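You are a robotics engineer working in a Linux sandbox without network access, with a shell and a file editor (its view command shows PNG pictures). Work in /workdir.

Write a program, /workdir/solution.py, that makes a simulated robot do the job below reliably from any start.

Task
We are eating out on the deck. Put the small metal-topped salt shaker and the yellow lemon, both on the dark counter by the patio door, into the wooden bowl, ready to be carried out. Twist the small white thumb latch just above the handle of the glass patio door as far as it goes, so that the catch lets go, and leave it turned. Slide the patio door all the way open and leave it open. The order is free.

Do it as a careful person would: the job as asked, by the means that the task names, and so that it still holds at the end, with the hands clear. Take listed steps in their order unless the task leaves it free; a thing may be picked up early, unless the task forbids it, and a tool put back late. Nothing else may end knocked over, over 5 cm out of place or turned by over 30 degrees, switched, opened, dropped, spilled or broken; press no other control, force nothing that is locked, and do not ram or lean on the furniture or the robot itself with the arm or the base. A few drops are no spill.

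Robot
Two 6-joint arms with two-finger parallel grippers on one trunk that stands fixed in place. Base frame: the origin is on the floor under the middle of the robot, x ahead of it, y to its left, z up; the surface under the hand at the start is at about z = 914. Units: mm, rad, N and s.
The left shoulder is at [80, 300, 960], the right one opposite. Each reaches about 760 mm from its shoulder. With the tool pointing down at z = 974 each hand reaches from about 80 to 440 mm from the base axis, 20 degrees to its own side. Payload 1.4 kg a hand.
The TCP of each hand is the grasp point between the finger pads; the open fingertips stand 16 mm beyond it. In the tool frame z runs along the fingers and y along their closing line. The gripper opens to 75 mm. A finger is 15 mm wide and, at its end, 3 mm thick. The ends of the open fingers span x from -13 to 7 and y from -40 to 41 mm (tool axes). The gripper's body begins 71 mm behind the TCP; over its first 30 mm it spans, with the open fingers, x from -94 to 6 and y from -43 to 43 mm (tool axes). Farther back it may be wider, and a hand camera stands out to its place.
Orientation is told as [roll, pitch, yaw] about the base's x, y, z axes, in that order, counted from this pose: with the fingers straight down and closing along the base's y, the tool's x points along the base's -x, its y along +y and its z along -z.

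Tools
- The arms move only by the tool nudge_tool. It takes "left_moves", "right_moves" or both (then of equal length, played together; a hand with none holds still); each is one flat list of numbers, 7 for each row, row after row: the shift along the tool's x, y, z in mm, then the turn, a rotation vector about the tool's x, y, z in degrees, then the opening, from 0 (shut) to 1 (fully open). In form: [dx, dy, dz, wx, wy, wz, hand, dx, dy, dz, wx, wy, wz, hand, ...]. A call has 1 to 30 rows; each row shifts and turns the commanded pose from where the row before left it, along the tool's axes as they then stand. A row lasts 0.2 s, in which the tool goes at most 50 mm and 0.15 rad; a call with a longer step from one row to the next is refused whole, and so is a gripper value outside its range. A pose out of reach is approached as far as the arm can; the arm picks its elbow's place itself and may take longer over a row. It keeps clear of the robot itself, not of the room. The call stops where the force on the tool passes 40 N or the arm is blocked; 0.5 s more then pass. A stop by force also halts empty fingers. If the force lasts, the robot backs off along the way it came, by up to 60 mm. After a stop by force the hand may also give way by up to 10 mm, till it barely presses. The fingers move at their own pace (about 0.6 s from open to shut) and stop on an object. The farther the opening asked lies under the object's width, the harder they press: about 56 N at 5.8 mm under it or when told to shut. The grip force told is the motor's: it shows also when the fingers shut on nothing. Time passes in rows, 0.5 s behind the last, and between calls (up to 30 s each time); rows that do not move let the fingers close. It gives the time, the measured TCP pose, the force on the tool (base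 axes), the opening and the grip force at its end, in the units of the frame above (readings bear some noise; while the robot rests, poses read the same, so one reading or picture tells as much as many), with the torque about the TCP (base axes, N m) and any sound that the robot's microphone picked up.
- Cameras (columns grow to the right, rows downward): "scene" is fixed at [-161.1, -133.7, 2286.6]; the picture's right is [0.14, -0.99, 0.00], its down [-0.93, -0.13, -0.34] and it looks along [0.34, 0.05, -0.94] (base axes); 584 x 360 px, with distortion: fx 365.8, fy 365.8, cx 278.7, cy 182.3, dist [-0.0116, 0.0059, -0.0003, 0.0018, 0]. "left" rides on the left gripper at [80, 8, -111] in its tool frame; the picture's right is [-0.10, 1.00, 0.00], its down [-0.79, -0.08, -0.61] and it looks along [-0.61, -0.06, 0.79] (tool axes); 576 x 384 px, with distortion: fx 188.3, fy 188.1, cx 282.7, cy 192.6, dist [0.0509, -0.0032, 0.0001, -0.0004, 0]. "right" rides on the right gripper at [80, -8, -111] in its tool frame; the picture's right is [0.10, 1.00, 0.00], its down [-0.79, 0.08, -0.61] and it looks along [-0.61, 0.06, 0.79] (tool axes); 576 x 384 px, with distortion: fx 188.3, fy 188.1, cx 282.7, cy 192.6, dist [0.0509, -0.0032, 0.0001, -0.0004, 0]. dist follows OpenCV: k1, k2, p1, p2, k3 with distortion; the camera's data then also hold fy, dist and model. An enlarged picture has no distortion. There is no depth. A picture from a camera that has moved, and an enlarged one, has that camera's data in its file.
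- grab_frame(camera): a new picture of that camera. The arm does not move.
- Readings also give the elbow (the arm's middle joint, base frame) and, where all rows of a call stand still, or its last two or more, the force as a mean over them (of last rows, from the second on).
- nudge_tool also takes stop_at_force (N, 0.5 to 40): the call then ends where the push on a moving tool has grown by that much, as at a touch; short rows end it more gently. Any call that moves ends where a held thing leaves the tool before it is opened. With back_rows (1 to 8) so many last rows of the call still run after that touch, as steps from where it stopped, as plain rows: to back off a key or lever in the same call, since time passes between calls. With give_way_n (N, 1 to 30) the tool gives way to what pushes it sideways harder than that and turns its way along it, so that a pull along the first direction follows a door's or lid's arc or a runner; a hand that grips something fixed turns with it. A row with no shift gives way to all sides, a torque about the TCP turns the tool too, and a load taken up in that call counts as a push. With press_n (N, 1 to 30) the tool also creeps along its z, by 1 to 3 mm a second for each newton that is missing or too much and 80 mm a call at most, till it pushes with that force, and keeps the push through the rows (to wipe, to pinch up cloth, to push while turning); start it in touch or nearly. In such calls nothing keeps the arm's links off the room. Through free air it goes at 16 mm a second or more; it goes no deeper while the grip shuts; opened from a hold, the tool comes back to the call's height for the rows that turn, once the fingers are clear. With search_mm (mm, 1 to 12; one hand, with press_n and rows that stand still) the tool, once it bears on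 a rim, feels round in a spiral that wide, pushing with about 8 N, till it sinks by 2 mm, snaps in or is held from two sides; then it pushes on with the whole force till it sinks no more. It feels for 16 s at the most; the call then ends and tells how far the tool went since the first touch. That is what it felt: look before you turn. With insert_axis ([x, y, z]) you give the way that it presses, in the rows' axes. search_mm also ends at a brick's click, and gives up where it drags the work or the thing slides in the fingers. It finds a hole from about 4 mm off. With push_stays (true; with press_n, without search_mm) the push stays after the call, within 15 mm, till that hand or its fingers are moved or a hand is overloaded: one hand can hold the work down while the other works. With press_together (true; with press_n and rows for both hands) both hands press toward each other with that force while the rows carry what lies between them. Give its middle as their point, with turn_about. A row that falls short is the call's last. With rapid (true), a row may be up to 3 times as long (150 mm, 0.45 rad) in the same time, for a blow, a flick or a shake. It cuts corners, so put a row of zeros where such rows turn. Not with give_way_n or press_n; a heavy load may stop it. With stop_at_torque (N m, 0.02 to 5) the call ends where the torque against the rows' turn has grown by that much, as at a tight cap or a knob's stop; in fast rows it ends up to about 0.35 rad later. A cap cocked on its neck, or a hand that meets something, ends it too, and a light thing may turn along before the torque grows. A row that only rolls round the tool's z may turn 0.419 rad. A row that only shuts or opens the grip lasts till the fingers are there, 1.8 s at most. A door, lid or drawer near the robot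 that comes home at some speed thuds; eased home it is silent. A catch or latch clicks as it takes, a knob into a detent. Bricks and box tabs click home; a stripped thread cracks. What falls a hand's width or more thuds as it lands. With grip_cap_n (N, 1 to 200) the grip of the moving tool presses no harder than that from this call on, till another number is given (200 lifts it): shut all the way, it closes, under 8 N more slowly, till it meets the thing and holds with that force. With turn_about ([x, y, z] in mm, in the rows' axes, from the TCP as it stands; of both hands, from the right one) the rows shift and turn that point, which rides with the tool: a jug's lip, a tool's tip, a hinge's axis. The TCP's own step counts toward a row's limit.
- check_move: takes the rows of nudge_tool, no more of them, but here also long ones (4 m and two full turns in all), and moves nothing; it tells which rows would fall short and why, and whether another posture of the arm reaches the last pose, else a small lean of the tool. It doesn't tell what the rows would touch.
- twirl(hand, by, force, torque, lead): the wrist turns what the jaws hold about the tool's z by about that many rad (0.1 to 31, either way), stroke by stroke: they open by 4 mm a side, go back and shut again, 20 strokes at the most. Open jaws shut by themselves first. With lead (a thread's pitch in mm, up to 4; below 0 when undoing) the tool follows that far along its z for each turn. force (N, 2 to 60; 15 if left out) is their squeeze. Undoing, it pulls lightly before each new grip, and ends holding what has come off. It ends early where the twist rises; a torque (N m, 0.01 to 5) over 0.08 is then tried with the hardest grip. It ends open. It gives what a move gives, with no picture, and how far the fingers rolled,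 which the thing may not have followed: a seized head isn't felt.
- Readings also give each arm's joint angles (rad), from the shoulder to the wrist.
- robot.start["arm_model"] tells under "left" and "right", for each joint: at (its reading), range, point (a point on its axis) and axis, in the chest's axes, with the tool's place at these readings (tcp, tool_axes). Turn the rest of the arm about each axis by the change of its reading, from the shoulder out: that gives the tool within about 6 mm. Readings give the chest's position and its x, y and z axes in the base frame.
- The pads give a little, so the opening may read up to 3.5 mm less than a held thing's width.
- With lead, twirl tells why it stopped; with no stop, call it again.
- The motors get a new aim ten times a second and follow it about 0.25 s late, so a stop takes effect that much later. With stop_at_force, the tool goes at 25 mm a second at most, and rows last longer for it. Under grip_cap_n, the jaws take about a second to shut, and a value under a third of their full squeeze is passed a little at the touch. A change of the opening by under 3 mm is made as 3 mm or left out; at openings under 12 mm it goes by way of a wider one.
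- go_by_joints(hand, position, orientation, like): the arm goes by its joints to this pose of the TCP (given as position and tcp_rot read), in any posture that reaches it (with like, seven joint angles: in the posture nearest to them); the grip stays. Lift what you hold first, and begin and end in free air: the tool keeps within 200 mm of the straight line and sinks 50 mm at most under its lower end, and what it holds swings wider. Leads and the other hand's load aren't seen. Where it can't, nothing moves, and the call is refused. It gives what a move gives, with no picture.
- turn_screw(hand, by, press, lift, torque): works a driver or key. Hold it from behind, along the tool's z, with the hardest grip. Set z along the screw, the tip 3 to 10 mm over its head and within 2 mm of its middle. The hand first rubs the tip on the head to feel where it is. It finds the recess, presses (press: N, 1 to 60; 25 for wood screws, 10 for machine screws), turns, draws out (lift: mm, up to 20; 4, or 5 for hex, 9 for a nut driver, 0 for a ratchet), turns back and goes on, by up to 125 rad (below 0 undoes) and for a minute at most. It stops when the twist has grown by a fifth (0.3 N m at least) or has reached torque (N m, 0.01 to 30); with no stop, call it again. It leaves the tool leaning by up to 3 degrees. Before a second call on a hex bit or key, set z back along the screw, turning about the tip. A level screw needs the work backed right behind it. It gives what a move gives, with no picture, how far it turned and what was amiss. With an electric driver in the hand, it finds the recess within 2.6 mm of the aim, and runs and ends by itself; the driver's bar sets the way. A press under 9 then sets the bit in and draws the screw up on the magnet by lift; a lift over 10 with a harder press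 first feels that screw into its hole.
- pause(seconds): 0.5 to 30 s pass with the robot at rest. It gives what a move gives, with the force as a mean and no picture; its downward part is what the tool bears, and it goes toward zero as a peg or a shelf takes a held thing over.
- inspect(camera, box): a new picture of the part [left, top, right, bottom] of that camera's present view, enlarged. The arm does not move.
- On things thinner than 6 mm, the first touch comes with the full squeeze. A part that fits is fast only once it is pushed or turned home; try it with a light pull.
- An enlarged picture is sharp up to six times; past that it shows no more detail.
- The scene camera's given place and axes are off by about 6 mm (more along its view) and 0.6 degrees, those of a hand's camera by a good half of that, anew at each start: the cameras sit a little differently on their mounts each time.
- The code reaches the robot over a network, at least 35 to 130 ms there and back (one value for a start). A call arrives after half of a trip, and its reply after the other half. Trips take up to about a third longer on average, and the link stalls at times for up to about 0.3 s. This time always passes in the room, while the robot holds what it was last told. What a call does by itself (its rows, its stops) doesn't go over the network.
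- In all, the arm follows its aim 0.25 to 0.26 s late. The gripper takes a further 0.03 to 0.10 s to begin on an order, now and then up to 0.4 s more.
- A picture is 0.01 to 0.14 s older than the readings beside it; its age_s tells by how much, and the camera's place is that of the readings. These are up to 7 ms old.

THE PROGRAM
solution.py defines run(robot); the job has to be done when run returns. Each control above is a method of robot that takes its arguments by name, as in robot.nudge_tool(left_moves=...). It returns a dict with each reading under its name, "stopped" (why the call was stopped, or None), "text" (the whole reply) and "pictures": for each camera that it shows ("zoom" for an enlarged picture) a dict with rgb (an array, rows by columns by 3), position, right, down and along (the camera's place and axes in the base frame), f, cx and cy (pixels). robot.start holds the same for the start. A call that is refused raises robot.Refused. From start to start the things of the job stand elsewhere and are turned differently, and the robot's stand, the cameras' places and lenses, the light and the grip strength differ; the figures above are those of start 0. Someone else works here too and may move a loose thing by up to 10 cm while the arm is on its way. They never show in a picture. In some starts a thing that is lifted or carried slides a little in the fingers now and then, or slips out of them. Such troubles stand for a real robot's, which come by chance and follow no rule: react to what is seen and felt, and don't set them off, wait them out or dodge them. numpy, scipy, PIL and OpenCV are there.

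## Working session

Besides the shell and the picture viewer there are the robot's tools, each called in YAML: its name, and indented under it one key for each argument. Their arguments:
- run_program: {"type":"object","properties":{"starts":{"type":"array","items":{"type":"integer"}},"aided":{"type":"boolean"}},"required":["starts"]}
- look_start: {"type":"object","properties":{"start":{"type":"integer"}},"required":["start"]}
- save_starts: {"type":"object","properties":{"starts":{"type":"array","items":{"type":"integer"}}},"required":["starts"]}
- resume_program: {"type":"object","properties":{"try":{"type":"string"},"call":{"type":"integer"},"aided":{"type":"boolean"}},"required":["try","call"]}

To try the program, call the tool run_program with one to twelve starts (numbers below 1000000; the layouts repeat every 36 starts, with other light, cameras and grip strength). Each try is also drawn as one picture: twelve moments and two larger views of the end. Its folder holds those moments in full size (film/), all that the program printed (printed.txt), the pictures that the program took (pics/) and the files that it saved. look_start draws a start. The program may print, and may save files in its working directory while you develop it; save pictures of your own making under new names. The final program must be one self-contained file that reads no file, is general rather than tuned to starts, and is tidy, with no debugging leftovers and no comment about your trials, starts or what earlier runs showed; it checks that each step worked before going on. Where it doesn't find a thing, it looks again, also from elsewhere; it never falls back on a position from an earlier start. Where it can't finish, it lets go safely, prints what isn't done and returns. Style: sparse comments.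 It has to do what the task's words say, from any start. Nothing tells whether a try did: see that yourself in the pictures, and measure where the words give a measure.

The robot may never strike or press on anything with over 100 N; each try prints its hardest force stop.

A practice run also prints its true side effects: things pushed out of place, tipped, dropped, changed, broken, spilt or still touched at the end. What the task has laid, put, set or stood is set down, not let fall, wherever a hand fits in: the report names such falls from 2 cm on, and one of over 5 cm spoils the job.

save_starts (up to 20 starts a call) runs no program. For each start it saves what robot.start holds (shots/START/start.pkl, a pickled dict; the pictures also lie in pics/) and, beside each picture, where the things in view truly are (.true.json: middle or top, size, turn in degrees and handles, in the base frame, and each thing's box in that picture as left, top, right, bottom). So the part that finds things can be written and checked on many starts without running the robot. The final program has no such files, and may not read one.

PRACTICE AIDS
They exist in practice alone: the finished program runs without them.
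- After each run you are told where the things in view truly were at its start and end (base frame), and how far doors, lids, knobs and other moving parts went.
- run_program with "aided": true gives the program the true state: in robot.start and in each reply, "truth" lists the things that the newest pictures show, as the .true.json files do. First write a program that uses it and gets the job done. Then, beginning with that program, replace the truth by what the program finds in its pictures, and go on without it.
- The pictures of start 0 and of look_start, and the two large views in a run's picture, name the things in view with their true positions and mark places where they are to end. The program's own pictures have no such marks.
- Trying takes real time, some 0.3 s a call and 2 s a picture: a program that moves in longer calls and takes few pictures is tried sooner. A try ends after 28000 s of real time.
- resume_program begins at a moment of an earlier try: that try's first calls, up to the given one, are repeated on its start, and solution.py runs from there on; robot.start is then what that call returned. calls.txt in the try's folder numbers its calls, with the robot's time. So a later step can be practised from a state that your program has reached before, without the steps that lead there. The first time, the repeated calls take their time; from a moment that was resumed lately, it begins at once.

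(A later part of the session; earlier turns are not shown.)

```bash
cd /workdir; ls; cat src/x_base.py
```

```text
avg.py
data.py
kin.py
mont.py
pics
r1.py
runs
shots
solution.py
src
start0
t_ik.py
tab.py
v
import json, pickle
import numpy as np
import cv2
from scipy.spatial.transform import Rotation as Rot
np.set_printoptions(suppress=True,precision=2,linewidth=200)
R_DOWN = np.diag([-1.0, 1.0, -1.0])
def rotvec(v): return Rot.from_rotvec(v).as_matrix()
def logrot(R): return Rot.from_matrix(R).as_rotvec()
def tool(az,tilt,roll=0):
    return Rot.from_euler('ZY',[az,-tilt],degrees=True).as_matrix()@R_DOWN@rotvec([0,0,np.radians(roll)])
UPPER,FORE,BEND,LINK5,HAND,CRANK,HIP=264.0,252.24,0.24018,74.0,166.3,44.0,20.0
LO=np.array([-2.58,-1.535,0.035,-1.535,-1.535,-2.059]); HI=np.array([2.58,2.059,3.054,1.535,1.535,2.059])
class Arm:
    def __init__(s, robot, side):
        s.robot=robot; s.side=side; s.sign=1 if side=='right' else -1
        s.base=np.array([60,-300*s.sign,960.])
        s.read(robot.start); s.grip=1
    def read(s,r):
        s.r=r
        s.p=np.array(r[s.side+'_position'],float)
        s.R=Rot.from_euler('xyz',r[s.side+'_tcp_rot']).as_matrix()@R_DOWN
        q=np.array(r[s.side+'_joint angles']); s.f=np.array(r[s.side+'_ft_force']); s.opening=r[s.side+'_opening']
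        s.q=np.array([s.sign*q[0],q[1],q[3],q[4],-s.sign*(q[5]-np.pi/2),s.sign*q[6]]); s.tq=np.array(r[s.side+'_torque'])
    def ik(s,p,R):
        x,z=R[...,0],R[...,2]
        w=p-HAND*z-CRANK*x-s.base
        az=np.arctan2(w[...,1],w[...,0]); c,n=np.cos(az),np.sin(az)
        yaw=np.arcsin(np.clip(-n*z[...,0]+c*z[...,1],-1,1))
        pitch=np.arctan2(-z[...,2],c*z[...,0]+n*z[...,1])
        r=np.hypot(w[...,0],w[...,1])-HIP-LINK5*np.cos(pitch); h=w[...,2]+LINK5*np.sin(pitch)
        d=np.hypot(r,h)
        with np.errstate(invalid='ignore'):
            q2=np.arctan2(r,h)-np.arccos((UPPER**2+d*d-FORE**2)/(2*UPPER*d))
            q4=np.pi+BEND-np.arccos((UPPER**2+FORE**2-d*d)/(2*UPPER*FORE))
        under=np.stack([-np.sin(pitch)*c,-np.sin(pitch)*n,-np.cos(pitch)],-1)
        roll=np.arctan2(-(R[...,1]*under).sum(-1),(x*under).sum(-1))
        return np.stack([az,q2,q4,pitch-q2-q4+np.pi/2,yaw,roll],-1)
    def fk(s,q):
        pitch=q[1]+q[2]+q[3]-np.pi/2; fore=q[1]+q[2]-np.pi/2-BEND
        r=HIP+UPPER*np.sin(q[1])+FORE*np.cos(fore)+LINK5*np.cos(pitch); h=UPPER*np.cos(q[1])-FORE*np.sin(fore)-LINK5*np.sin(pitch)
        R=Rot.from_euler('ZYZ',[q[0],pitch,q[4]]).as_matrix()@np.array([[0,0,1],[0,1,0],[-1,0,0.]])@rotvec([0,0,q[5]])
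        return s.base+[r*np.cos(q[0]),r*np.sin(q[0]),h]+R@[CRANK,0,HAND],R
    def play(s,poses,grip=None,hold=0,tag='',**kw):
        if grip is not None: s.grip=grip
        rows=[]
        for (p0,R0),(p1,R1) in zip(poses,poses[1:]):
            rows.append([*(R0.T@(p1-p0)),*np.degrees(logrot(R0.T@R1)),s.grip])
        rows+=[[0]*6+[s.grip]]*hold
        for k in range(0,len(rows),30):
            r=s.robot.nudge_tool(**{s.side+'_moves':[float(x) for row in rows[k:k+30] for x in row]},**kw)
            s.read(r)
            if r['stopped']: break
        p,R=poses[-1]
        extra=[l for l in r['text'].split('\n') if not l.startswith(('left_','right_','t:','chest')) and 'allow a turn' not in l]
        print(tag,s.side[0],r['t'],'p',s.p,'err',(s.p-p).round(1),np.degrees(logrot(s.R@R.T)).round(1),'f',s.f,'tq',s.tq,'op',s.opening,r[s.side+'_finger_force'],*extra)
        return r
    def go(s,p,R,**kw):
        q=s.ik(np.array(p,float),R)
        if not np.all((q>LO)&(q<HI)): print('UNREACHABLE',p,q); return
        n=2
        while True:
            poses=[s.fk(s.q+(q-s.q)*k/n) for k in range(n+1)]
            if all(np.linalg.norm(a[0]-b[0])<40 and np.linalg.norm(logrot(a[1].T@b[1]))<0.13 for a,b in zip(poses,poses[1:])): break
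            n+=1
        return s.play(poses,**kw)
    def line(s,p,R=None,step=30,turn=0.1,**kw):
        p=np.array(p,float); R=s.R if R is None else R; w=logrot(s.R.T@R)
        n=max(1,int(np.ceil(max(np.linalg.norm(p-s.p)/step,np.linalg.norm(w)/turn))))
        return s.play([(s.p+(p-s.p)*k/n,s.R@rotvec(w*k/n)) for k in range(n+1)],**kw)
def proj(c,P):
    d=np.asarray(P,float)-c['position']; z=d@c['along']; x=d@c['right']/z; y=d@c['down']/z
    if 'dist' in c:
        k1,k2,p1,p2,k3=c['dist']; r2=x*x+y*y; s=1+k1*r2+k2*r2*r2
        x,y=x*s+2*p1*x*y+p2*(r2+2*x*x), y*s+p1*(r2+2*y*y)+2*p2*x*y
    return np.stack([c['cx']+c['f']*x,c['cy']+c.get('fy',c['f'])*y],-1)
def zoom(robot,name,c,P,w):
    u,v=proj(c,P); H,W=c['rgb'].shape[:2]; h=w*H/W
    u=np.clip(u,w/2,W-w/2); v=np.clip(v,h/2,H-h/2)
    return robot.inspect(camera=name,box=[int(u-w/2),int(v-h/2),int(u+w/2),int(v+h/2)])['pictures']['zoom']
def roomof(T):
    D=T['patio door']; ay=np.array(D['axis']); ay/=np.linalg.norm(ay); ax=np.array([ay[1],-ay[0],0])
    R=np.c_[ax,ay,[0,0,1]]; o=np.array(T['patio door latch']['pivot'])*[1,1,0]
    return R,o
def jac(A,q):
    p,R=A.fk(q); J=np.zeros((6,6))
    for i in range(6):
        d=np.zeros(6); d[i]=1e-5; p2,R2=A.fk(q+d); J[:3,i]=(p2-p)/1e-2; J[3:,i]=logrot(R2@R.T)/1e-5
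    return J
```

```bash
cd /workdir; cat src/x5.py; cat data.py; ls runs shots
```

```text
K=np.array([80,80,80,10,10,10.])
def quiet(f,*a,**k):
    import io,contextlib
    with contextlib.redirect_stdout(io.StringIO()): return f(*a,**k)
def latch(robot,A,Rr,o):
    piv=o+[0,0,1140]; yaw=np.degrees(np.arctan2(Rr[1,0],Rr[0,0])); R=tool(yaw,90)
    if A.p[1]<-450:
        az=np.degrees(A.q[0]); A.line(A.p+[0,0,95],tool(az,35,np.degrees(A.q[5])))
    az=np.degrees(A.q[0]); A.go(A.base+[380*np.cos(A.q[0]),380*np.sin(A.q[0]),160],tool(az,60),grip=0.38)
    A.go(piv+Rr@[-70,0,-18],R); A.line(piv+Rr@[-45,0,-18],R); A.line(piv+Rr@[-35,0,-18],R)
    A.line(piv+Rr@[0,0,-18],R,step=4,stop_at_force=10); d=Rr.T@(A.p-piv)
    A.play([(A.p,A.R)],grip=0,hold=4); op=A.opening
    p0,R0=A.p.copy(),A.R.copy(); pv=p0+[0,0,18]
    def at(a):
        Q=rotvec(-np.radians(a)*Rr[:,0]); return pv+Q@(p0-pv),Q@R0
    r=A.play([at(a) for a in range(0,61,5)]); roll=np.degrees(logrot(A.R@R0.T))@Rr[:,0]; tq=A.tq@Rr[:,0]
    A.play([at(60),at(55),at(52)]); A.play([(A.p,A.R)],grip=0.38,hold=3)
    A.line(A.p-70*Rr[:,0]); A.go(piv+Rr@[-130,0,-20],R)
    if A.side=='right': A.go([400,-300,1100],tool(0,60,0))
    return d,op,roll,tq,'click' in r['text']
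def run(robot):
    T={t['name']:t for t in robot.start['truth']}
    A=Arm(robot,'right'); L=Arm(robot,'left'); Rr,o=roomof(T)
    print('latch',quiet(latch,robot,A,Rr,o))
    h=o+[-49,35,982]; R=tool(-60,90)
    quiet(L.go,[450,200,1050],tool(-30,70),grip=0.55)
    quiet(L.go,h-70*R[:,2]-[20,0,0],R); quiet(L.line,h-40*R[:,2],R)
    quiet(L.line,h+14*R[:,2],R,step=8,stop_at_force=15)
    r=quiet(L.play,[(L.p,L.R)],grip=0,hold=6); print('grip',L.opening)
    f=np.array(r['left_mean force']); qc=L.q+jac(L,L.q).T@-np.r_[f,L.tq]/K; y0=L.p[1]
    for F in [8,14,17,20,22,24,26,28,30,32,34]:
        qn=L.q+jac(L,L.q)[:3].T@[-0.5*F,F,0]/K; n=2; y=L.p[1]
        r=quiet(L.play,[L.fk(qc+(qn-qc)*k/n) for k in range(n+1)],hold=4); qc=qn
        m=np.array(r.get('left_mean force',[0,0,0]))
        print(F,'lag %.0f'%np.linalg.norm(L.fk(qc)[0]-L.p),m.round(0),'d %.1f'%(L.p[1]-y),(r['stopped'] or '')[:60],end=' | ')
        if r['stopped'] or L.p[1]-y0>30: break
import json,os,pickle,numpy as np,cv2
np.set_printoptions(suppress=True,precision=2,linewidth=170)
def starts(): return sorted(int(x) for x in os.listdir('shots') if os.path.exists(f'shots/{x}/start.pkl'))
def load(s):
    d=pickle.load(open(f'shots/{s}/start.pkl','rb')); T={}
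    for c in ('left','right','scene'):
        for x in json.load(open(f'shots/{s}/pics/000_{c}.true.json'))['things']: T[x['name']]=x
    return d,T
def room(T):
    D=T['patio door']; ay=np.array(D['axis']); ay/=np.linalg.norm(ay); ax=np.array([ay[1],-ay[0],0])
    R=np.c_[ax,ay,[0,0,1]]; o=np.array(D['handles'][0])-R@[-49,35,990]
    return R,o
def proj(c,P):
    d=np.asarray(P,float)-c['position']; z=d@c['along']; x=d@c['right']/z; y=d@c['down']/z
    if 'dist' in c:
        k1,k2,p1,p2,k3=c['dist']; r2=x*x+y*y; s=1+k1*r2+k2*r2*r2
        x,y=x*s+2*p1*x*y+p2*(r2+2*x*x), y*s+p1*(r2+2*y*y)+2*p2*x*y
    return np.stack([c['cx']+c['f']*x,c['cy']+c.get('fy',c['f'])*y],-1)
def loadpic(path):
    c=json.load(open(path[:-4]+'.json'))
    for k in ('position','right','down','along'): c[k]=np.array(c[k])
    c['rgb']=cv2.imread(path)[:,:,::-1].copy(); return c
def rect(c,P):
    uv=proj(c,P).astype(np.float32); h,w=c['rgb'].shape[:2]
    ok=(uv[...,0]>=0)&(uv[...,0]<w-1)&(uv[...,1]>=0)&(uv[...,1]<h-1)&((P-c['position'])@c['along']>0)
    return cv2.remap(c['rgb'],uv[...,0],uv[...,1],cv2.INTER_LINEAR),ok
def ticks(im,us,vs,step):
    im=im.copy()
    for i,u in enumerate(us):
        if abs(u/step-round(u/step))<1e-6: cv2.line(im,(i,0),(i,8),(255,0,0),1); cv2.putText(im,str(int(u)),(i-14,20),0,0.35,(255,0,0),1)
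    for i,u in enumerate(vs):
        if abs(u/step-round(u/step))<1e-6: cv2.line(im,(0,i),(8,i),(255,0,0),1); cv2.putText(im,str(int(u)),(10,i+4),0,0.35,(255,0,0),1)
    return im
runs:
002_start1
005_start4
006_start4
007_start4
008_start4
009_start4
010_start4
011_start4
012_start4
013_start4
014_start4
015_start4
016_start4
017_start4
018_start4
019_start4
020_start4
021_start4
022_start4
023_start4
024_start4
025_start0
025_start10
025_start12
025_start13
025_start2
025_start25
025_start27
025_start35
025_start40
025_start9

shots:
0
1
10
11
12
125
13
14
17
18
19
2
21
22
24
25
26
27
28
29
3
30
31
33
35
36
37
38
4
5
52
53
8
89
9
```

View /workdir/start0/pics/000_scene.png

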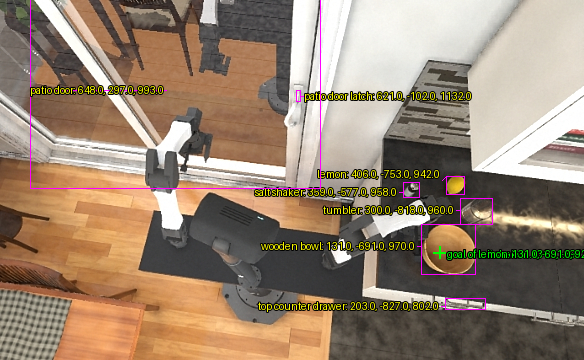

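```bash
cd /workdir; ls runs/025_start0 runs/025_start0/film; cat runs/025_start0/calls.txt | head -40; cat runs/025_start0/printed.txt; cat tab.py; python3 tab.py | head -60
```

```text
runs/025_start0:
calls.txt
film
film.png
pics
printed.txt
solution.py

runs/025_start0/film:
00_0s.png
01_9s.png
02_15s.png
03_21s.png
04_26s.png
05_32s.png
06_32s.png
07_38s.png
08_43s.png
09_49s.png
10_54s.png
11_56s.png
1 2.0 s nudge_tool
2 4.4 s nudge_tool
3 8.9 s nudge_tool
4 10.3 s nudge_tool
5 12.0 s nudge_tool
6 13.6 s nudge_tool
7 15.2 s nudge_tool
8 18.2 s nudge_tool
9 19.1 s nudge_tool
10 20.5 s nudge_tool
11 21.7 s nudge_tool
12 24.1 s nudge_tool
13 25.9 s nudge_tool
14 28.6 s nudge_tool
15 30.6 s nudge_tool
16 31.6 s nudge_tool
17 34.3 s nudge_tool
18 36.3 s nudge_tool
19 38.1 s nudge_tool
20 39.9 s nudge_tool
21 41.6 s nudge_tool
22 43.4 s nudge_tool
23 45.2 s nudge_tool
24 47.0 s nudge_tool
25 48.8 s nudge_tool
26 50.5 s nudge_tool
27 52.3 s nudge_tool
28 54.1 s nudge_tool
29 55.9 s nudge_tool
latch (array([ -58.8, -102.1,  -12.8]), 0.0, np.float64(-59.125191659923715), np.float64(0.03), False)
grip 14.5
8 lag 23 [ 1. -4.  0.] d 3.8  | 14 lag 44 [  2. -10.   0.] d 1.6  | 17 lag 55 [  1. -12.   1.] d 0.7  | 20 lag 67 [  3. -16.   0.] d 0.9  | 22 lag 73 [  4. -17.  -0.] d 0.8  | 24 lag 79 [  6. -20.   0.] d 0.5  | 26 lag 86 [  7. -22.   1.] d 0.5  | 28 lag 92 [  6. -22.   1.] d 1.1  | 30 lag 97 [  7. -24.   1.] d 2.5  | 32 lag 103 [  8. -26.   1.] d 0.6  | 34 lag 109 [  9. -29.   1.] d 0.5  | import json,glob,os,pickle,numpy as np
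S=sorted(int(x) for x in os.listdir('shots'))
for s in S:
    if not os.path.exists(f'shots/{s}/start.pkl'): continue
    t={x['name']:x for x in json.load(open(f'shots/{s}/pics/000_scene.true.json'))['things']}
    d=pickle.load(open(f'shots/{s}/start.pkl','rb'))
    c=d['pictures']['scene']
    def f(n):
        x=t.get(n)
        return '-' if x is None else f"{[int(v) for v in x['centre']]} {[int(v) for v in x['size']]} y{x['yaw']:.0f}"
    print(s,'| salt',f('salt shaker'),'| lem',f('lemon'),'| bowl',f('wooden bowl'),'| tum',f('tumbler'))
    print('     latch',t['patio door latch']['pivot'],t['patio door latch']['axis'],t['patio door latch']['shut_open'],'door',t['patio door']['handles'],t['patio door']['axis'],t['patio door']['shut_open'],'cam',c['position'],c['f'],'R',d['right_position'],'L',d['left_position'], [n for n in t if n not in ('salt shaker','lemon','wooden bowl','tumbler','patio door','patio door latch','top counter drawer')])
0 | salt [359, -577, 958] [42, 42, 88] y-38 | lem [406, -753, 942] [84, 58, 57] y-28 | bowl [131, -691, 970] [176, 172, 111] y84 | tum [300, -818, 960] [80, 78, 92] y-90
     latch [620.0, -94.0, 1140.0] [-1.0, 0.0, 0.0] [0.0, 50.0] door [[571.0, -59.0, 990.0]] [0.0, 1.0, 0.0] [0.0, 740.0] cam [-161.1 -133.7 2286.6] 365.8 R [160.5, -540.8, 984.2] L [397.1, 299.0, 885.2] []
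1 | salt [353, -574, 958] [42, 42, 88] y8 | lem [394, -708, 942] [84, 58, 57] y116 | bowl [189, -690, 970] [176, 172, 111] y169 | tum [310, -850, 960] [80, 78, 92] y-90
     latch [670.0, -94.0, 1140.0] [-1.0, 0.0, 0.0] [0.0, 50.0] door [[621.0, -59.0, 990.0]] [0.0, 1.0, 0.0] [0.0, 740.0] cam [  22.6 -316.2 2266. ] 273.8 R [170.9, -536.8, 984.8] L [397.8, 300.1, 886.3] []
2 | salt [431, -607, 958] [42, 42, 88] y-53 | lem [476, -781, 942] [84, 58, 57] y85 | bowl [187, -656, 970] [176, 172, 111] y88 | tum -
     latch [720.0, -144.0, 1140.0] [-1.0, 0.0, 0.0] [0.0, 50.0] door [[671.0, -109.0, 990.0]] [0.0, 1.0, 0.0] [0.0, 740.0] cam [  53.4 -339.9 2286.9] 284.6 R [397.0, -300.5, 884.9] L [393.6, 299.0, 891.7] []
3 | salt [462, -584, 958] [42, 42, 88] y118 | lem [485, -776, 942] [84, 58, 57] y66 | bowl [205, -695, 970] [176, 172, 111] y-174 | tum [345, -900, 960] [80, 78, 92] y-90
     latch [720.0, -144.0, 1140.0] [-1.0, 0.0, 0.0] [0.0, 50.0] door [[671.0, -109.0, 990.0]] [0.0, 1.0, 0.0] [0.0, 740.0] cam [ -64.1  -94.8 2281.1] 366.0 R [166.9, -538.8, 984.7] L [399.0, 299.6, 886.4] []
4 | salt [383, -540, 958] [42, 42, 88] y-157 | lem [413, -734, 942] [84, 58, 57] y-18 | bowl [166, -670, 970] [176, 172, 111] y48 | tum -
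     latch [670.0, -94.0, 1140.0] [-1.0, 0.0, 0.0] [0.0, 50.0] door [[621.0, -59.0, 990.0]] [0.0, 1.0, 0.0] [0.0, 740.0] cam [-281.2 -392.6 2118.2] 347.3 R [396.6, -301.7, 884.2] L [397.1, 296.8, 885.2] []
5 | salt [448, -596, 958] [42, 42, 88] y21 | lem [456, -739, 942] [84, 58, 57] y-92 | bowl [255, -690, 970] [176, 172, 111] y-123 | tum [350, -888, 960] [80, 78, 92] y-90
     latch [670.0, -94.0, 1140.0] [-1.0, 0.0, 0.0] [0.0, 50.0] door [[621.0, -59.0, 990.0]] [0.0, 1.0, 0.0] [0.0, 740.0] cam [   9.   -64.2 2294.5] 352.0 R [174.2, -535.7, 984.3] L [398.0, 297.9, 885.2] []
8 | salt [378, -517, 958] [42, 42, 88] y165 | lem [389, -723, 942] [84, 58, 57] y87 | bowl [179, -683, 970] [176, 172, 111] y-99 | tum [350, -901, 960] [80, 78, 92] y-90
     latch [670.0, -94.0, 1140.0] [-1.0, 0.0, 0.0] [0.0, 50.0] door [[621.0, -59.0, 990.0]] [0.0, 1.0, 0.0] [0.0, 740.0] cam [ -77.4  218.3 2244.2] 355.3 R [174.9, -535.1, 984.5] L [393.7, 297.5, 892.3] []
9 | salt [405, -635, 958] [42, 42, 88] y87 | lem [438, -712, 942] [84, 58, 57] y14 | bowl [185, -666, 970] [176, 172, 111] y-115 | tum -
     latch [670.0, -144.0, 1140.0] [-1.0, 0.0, 0.0] [0.0, 50.0] door [[621.0, -109.0, 990.0]] [0.0, 1.0, 0.0] [0.0, 740.0] cam [ -22.5   52.3 2256.3] 350.1 R [398.2, -301.0, 884.0] L [397.4, 296.7, 884.7] []
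10 | salt [427, -575, 958] [42, 42, 88] y115 | lem [351, -738, 942] [84, 58, 57] y111 | bowl [160, -658, 970] [176, 172, 111] y13 | tum -
     latch [670.0, -94.0, 1140.0] [-1.0, 0.0, 0.0] [0.0, 50.0] door [[621.0, -59.0, 990.0]] [0.0, 1.0, 0.0] [0.0, 740.0] cam [-199.7 -690.3 2013.9] 314.4 R [397.5, -302.1, 884.6] L [399.3, 299.2, 886.0] []
11 | salt [392, -513, 958] [42, 42, 88] y-110 | lem [458, -748, 942] [84, 58, 57] y89 | bowl [276, -715, 970] [176, 172, 111] y-166 | tum [350, -904, 960] [80, 78, 92] y-90
     latch [670.0, -94.0, 1140.0] [-1.0, 0.0, 0.0] [0.0, 50.0] door [[621.0, -59.0, 990.0]] [0.0, 1.0, 0.0] [0.0, 740.0] cam [-244.5 -407.7 2120.4] 389.4 R [176.3, -533.9, 989.5] L [394.6, 298.5, 888.5] []
12 | salt [439, -492, 958] [42, 42, 88] y-73 | lem [466, -701, 942] [84, 58, 57] y-145 | bowl [231, -661, 970] [176, 172, 111] y-15 | tum -
     latch [670.0, -94.0, 1140.0] [-1.0, 0.0, 0.0] [0.0, 50.0] door [[621.0, -59.0, 990.0]] [0.0, 1.0, 0.0] [0.0, 740.0] cam [  47.1 -160.7 2283.6] 335.3 R [396.7, -300.3, 884.2] L [397.9, 299.4, 884.8] []
13 | salt [461, -554, 958] [42, 42, 88] y35 | lem [423, -718, 942] [84, 58, 57] y162 | bowl [206, -658, 970] [176, 172, 111] y-96 | tum -
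     latch [720.0, -144.0, 1140.0] [-1.0, 0.0, 0.0] [0.0, 50.0] door [[671.0, -109.0, 990.0]] [0.0, 1.0, 0.0] [0.0, 740.0] cam [3.0000e-01 1.4910e+02 2.2408e+03] 358.7 R [398.2, -300.7, 885.1] L [398.8, 300.8, 885.8] []
14 | salt [443, -572, 958] [42, 42, 88] y-57 | lem [438, -714, 942] [84, 58, 57] y32 | bowl [236, -694, 970] [176, 172, 111] y-153 | tum [400, -867, 960] [80, 78, 92] y-90
     latch [720.0, -144.0, 1140.0] [-1.0, 0.0, 0.0] [0.0, 50.0] door [[671.0, -109.0, 990.0]] [0.0, 1.0, 0.0] [0.0, 740.0] cam [-211.1 -480.4 2080.5] 339.5 R [170.2, -537.4, 984.0] L [397.5, 298.9, 886.1] []
17 | salt [601, -99, 958] [42, 42, 88] y49 | lem [723, -201, 942] [84, 58, 57] y-114 | bowl [515, -315, 970] [176, 172, 111] y-28 | tum -
     latch [540.0, 407.0, 1140.0] [-0.71, -0.71, 0.0] [0.0, 50.0] door [[481.0, 397.0, 990.0]] [-0.71, 0.71, 0.0] [0.0, 740.0] cam [ 126.4  -10.8 2277.1] 287.1 R [300.9, -245.8, 884.1] L [397.7, 302.6, 885.0] []
18 | salt [414, -639, 958] [42, 42, 88] y75 | lem [466, -733, 942] [84, 58, 57] y-138 | bowl [218, -684, 970] [176, 172, 111] y40 | tum [350, -904, 960] [80, 78, 92] y-90
     latch [670.0, -94.0, 1140.0] [-1.0, 0.0, 0.0] [0.0, 50.0] door [[621.0, -59.0, 990.0]] [0.0, 1.0, 0.0] [0.0, 740.0] cam [-304.9 -694.5 1925.2] 348.2 R [170.3, -537.4, 984.1] L [398.2, 299.9, 885.3] []
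19 | salt [454, -647, 958] [42, 42, 88] y84 | lem [486, -745, 942] [84, 58, 57] y83 | bowl [239, -687, 970] [176, 172, 111] y-106 | tum -
     latch [720.0, -144.0, 1140.0] [-1.0, 0.0, 0.0] [0.0, 50.0] door [[671.0, -109.0, 990.0]] [0.0, 1.0, 0.0] [0.0, 740.0] cam [ -30.3  -12.2 2259.6] 353.7 R [166.7, -539.0, 984.4] L [397.4, 300.2, 885.3] []
21 | salt [360, -679, 958] [42, 42, 88] y16 | lem [417, -794, 942] [84, 58, 57] y-35 | bowl [212, -696, 970] [176, 172, 111] y170 | tum -
     latch [670.0, -144.0, 1140.0] [-1.0, 0.0, 0.0] [0.0, 50.0] door [[621.0, -109.0, 990.0]] [0.0, 1.0, 0.0] [0.0, 740.0] cam [ -57.8 -225.9 2286.7] 372.0 R [159.6, -541.1, 984.4] L [397.2, 297.5, 885.7] []
22 | salt [499, -573, 958] [42, 42, 88] y122 | lem [460, -780, 942] [84, 58, 57] y-124 | bowl [258, -612, 970] [176, 172, 111] y53 | tum [400, -949, 960] [80, 78, 92] y-90
     latch [720.0, -144.0, 1140.0] [-1.0, 0.0, 0.0] [0.0, 50.0] door [[671.0, -109.0, 990.0]] [0.0, 1.0, 0.0] [0.0, 740.0] cam [  86.1  -38.6 2307.7] 387.7 R [104.1, -639.8, 986.4] L [396.2, 300.2, 887.8] []
24 | salt [443, -581, 958] [42, 42, 88] y180 | lem [454, -730, 942] [84, 58, 57] y-18 | bowl [239, -667, 970] [176, 172, 111] y-78 | tum [308, -850, 960] [80, 78, 92] y-90
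     latch [670.0, -94.0, 1140.0] [-1.0, 0.0, 0.0] [0.0, 50.0] door [[621.0, -59.0, 990.0]] [0.0, 1.0, 0.0] [0.0, 740.0] cam [ -53.1  -28.9 2275.6] 357.1 R [104.3, -550.6, 988.2] L [397.8, 297.9, 885.2] []
25 | salt [433, -620, 958] [42, 42, 88] y40 | lem [424, -756, 942] [84, 58, 57] y-155 | bowl [214, -648, 970] [176, 172, 111] y137 | tum -
     latch [720.0, -144.0, 1140.0] [-1.0, 0.0, 0.0] [0.0, 50.0] door [[671.0, -109.0, 990.0]] [0.0, 1.0, 0.0] [0.0, 740.0] cam [ 164.3  290.  2267.3] 317.8 R [394.1, -300.9, 884.4] L [397.3, 300.5, 885.6] []
26 | salt [329, -541, 958] [42, 42, 88] y-6 | lem [258, -688, 942] [84, 58, 57] y-133 | bowl [45, -655, 970] [176, 172, 111] y-54 | tum [197, -850, 960] [80, 78, 92] y-90
     latch [570.0, -94.0, 1140.0] [-1.0, 0.0, 0.0] [0.0, 50.0] door [[521.0, -59.0, 990.0]] [0.0, 1.0, 0.0] [0.0, 740.0] cam [ -41.9 -406.3 2249.1] 259.7 R [158.0, -536.8, 981.0] L [397.1, 300.0, 884.8] []
27 | salt [381, -637, 958] [42, 42, 88] y95 | lem [375, -726, 942] [84, 58, 57] y99 | bowl [158, -678, 970] [176, 172, 111] y133 | tum -
     latch [670.0, -94.0, 1140.0] [-1.0, 0.0, 0.0] [0.0, 50.0] door [[621.0, -59.0, 990.0]] [0.0, 1.0, 0.0] [0.0, 740.0] cam [ 110.4  195.9 2309.1] 361.6 R [397.9, -297.7, 884.4] L [397.5, 301.9, 885.5] []
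28 | salt [366, -665, 958] [42, 42, 88] y144 | lem [350, -779, 942] [84, 58, 57] y148 | bowl [101, -704, 970] [176, 172, 111] y-93 | tum [300, -932, 960] [80, 78, 92] y-90
     latch [620.0, -144.0, 1140.0] [-1.0, 0.0, 0.0] [0.0, 50.0] door [[571.0, -109.0, 990.0]] [0.0, 1.0, 0.0] [0.0, 740.0] cam [ -57.8 -401.8 2273.8] 287.5 R [159.6, -541.0, 984.8] L [399.9, 299.8, 893.8] []
29 | salt [461, -458, 958] [42, 42, 88] y-130 | lem [463, -668, 942] [84, 58, 57] y-93 | bowl [294, -609, 970] [176, 172, 111] y32 | tum [384, -800, 960] [80, 78, 92] y-90
     latch [670.0, -44.0, 1140.0] [-1.0, 0.0, 0.0] [0.0, 50.0] door [[621.0, -9.0, 990.0]] [0.0, 1.0, 0.0] [0.0, 740.0] cam [  33.5   71.1 2267.7] 355.4 R [132.5, -545.4, 988.1] L [397.4, 299.8, 885.2] []
30 | salt [395, -638, 958] [42, 42, 88] y-70 | lem [403, -799, 942] [84, 58, 57] y121 | bowl [119, -699, 970] [176, 172, 111] y-21 | tum [300, -954, 960] [80, 78, 92] y-90
     latch [620.0, -144.0, 1140.0] [-1.0, 0.0, 0.0] [0.0, 50.0] door [[571.0, -109.0, 990.0]] [0.0, 1.0, 0.0] [0.0, 740.0] cam [ -83.8  200.3 2296.7] 375.8 R [159.7, -541.1, 983.9] L [396.9, 300.6, 885.3] []
31 | salt [422, -659, 958] [42, 42, 88] y-156 | lem [374, -750, 942] [84, 58, 57] y-147 | bowl [124, -704, 970] [176, 172, 111] y92 | tum [285, -900, 960] [80, 78, 92] y-90
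     latch [670.0, -144.0, 1140.0] [-1.0, 0.0, 0.0] [0.0, 50.0] door [[621.0, -109.0, 990.0]] [0.0, 1.0, 0.0] [0.0, 740.0] cam [  34.9  -23.5 2313.9] 346.0 R [159.9, -541.3, 984.1] L [397.6, 299.6, 885.5] []
33 | salt [427, -543, 958] [42, 42, 88] y-22 | lem [483, -739, 942] [84, 58, 57] y-98 | bowl [173, -704, 970] [176, 172, 111] y58 | tum [353, -900, 960] [80, 78, 92] y-90
     latch [720.0, -144.0, 1140.0] [-1.0, 0.0, 0.0] [0.0, 50.0] door [[671.0, -109.0, 990.0]] [0.0, 1.0, 0.0] [0.0, 740.0] cam [ -511.6 -1088.5  1928.8] 467.6 R [168.6, -537.8, 984.1] L [396.7, 299.6, 885.8] []
35 | salt [369, -636, 958] [42, 42, 88] y-155 | lem [408, -741, 942] [84, 58, 57] y-49 | bowl [168, -660, 970] [176, 172, 111] y-87 | tum -
     latch [620.0, -94.0, 1140.0] [-1.0, 0.0, 0.0] [0.0, 50.0] door [[571.0, -59.0, 990.0]] [0.0, 1.0, 0.0] [0.0, 740.0] cam [ -92.1  129.  2294.6] 359.6 R [398.0, -297.4, 884.5] L [396.8, 299.9, 885.4] []
36 | salt [359, -577, 958] [42, 42, 88] y-38 | lem [406, -753, 942] [84, 58, 57] y-28 | bowl [131, -691, 970] [176, 172, 111] y84 | tum [300, -818, 960] [80, 78, 92] y-90
     latch [620.0, -94.0, 1140.0] [-1.0, 0.0, 0.0] [0.0, 50.0] door [[571.0, -59.0, 990.0]] [0.0, 1.0, 0.0] [0.0, 740.0] cam [ -82.7  131.8 2311.4] 356.0 R [160.6, -540.8, 985.0] L [396.9, 300.5, 885.9] []
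37 | salt [353, -574, 958] [42, 42, 88] y8 | lem [394, -708, 942] [84, 58, 57] y116 | bowl [189, -690, 970] [176, 172, 111] y169 | tum [310, -850, 960] [80, 78, 92] y-90
     latch [670.0, -94.0, 1140.0] [-1.0, 0.0, 0.0] [0.0, 50.0] door [[621.0, -59.0, 990.0]] [0.0, 1.0, 0.0] [0.0, 740.0] cam [ 481.6  721.4 2073.9] 227.8 R [170.9, -536.8, 984.6] L [397.8, 300.2, 886.3] []Traceback (most recent call last):
  File "/workdir/tab.py", line 12, in <module>
    print('     latch',t['patio door latch']['pivot'],t['patio door latch']['axis'],t['patio door latch']['shut_open'],'door',t['patio door']['handles'],t['patio door']['axis'],t['patio door']['shut_open'],'cam',c['position'],c['f'],'R',d['right_position'],'L',d['left_position'], [n for n in t if n not in ('salt shaker','lemon','wooden bowl','tumbler','patio door','patio door latch','top counter drawer')])
                       ~^^^^^^^^^^^^^^^^^^^^
KeyError: 'patio door latch'
```

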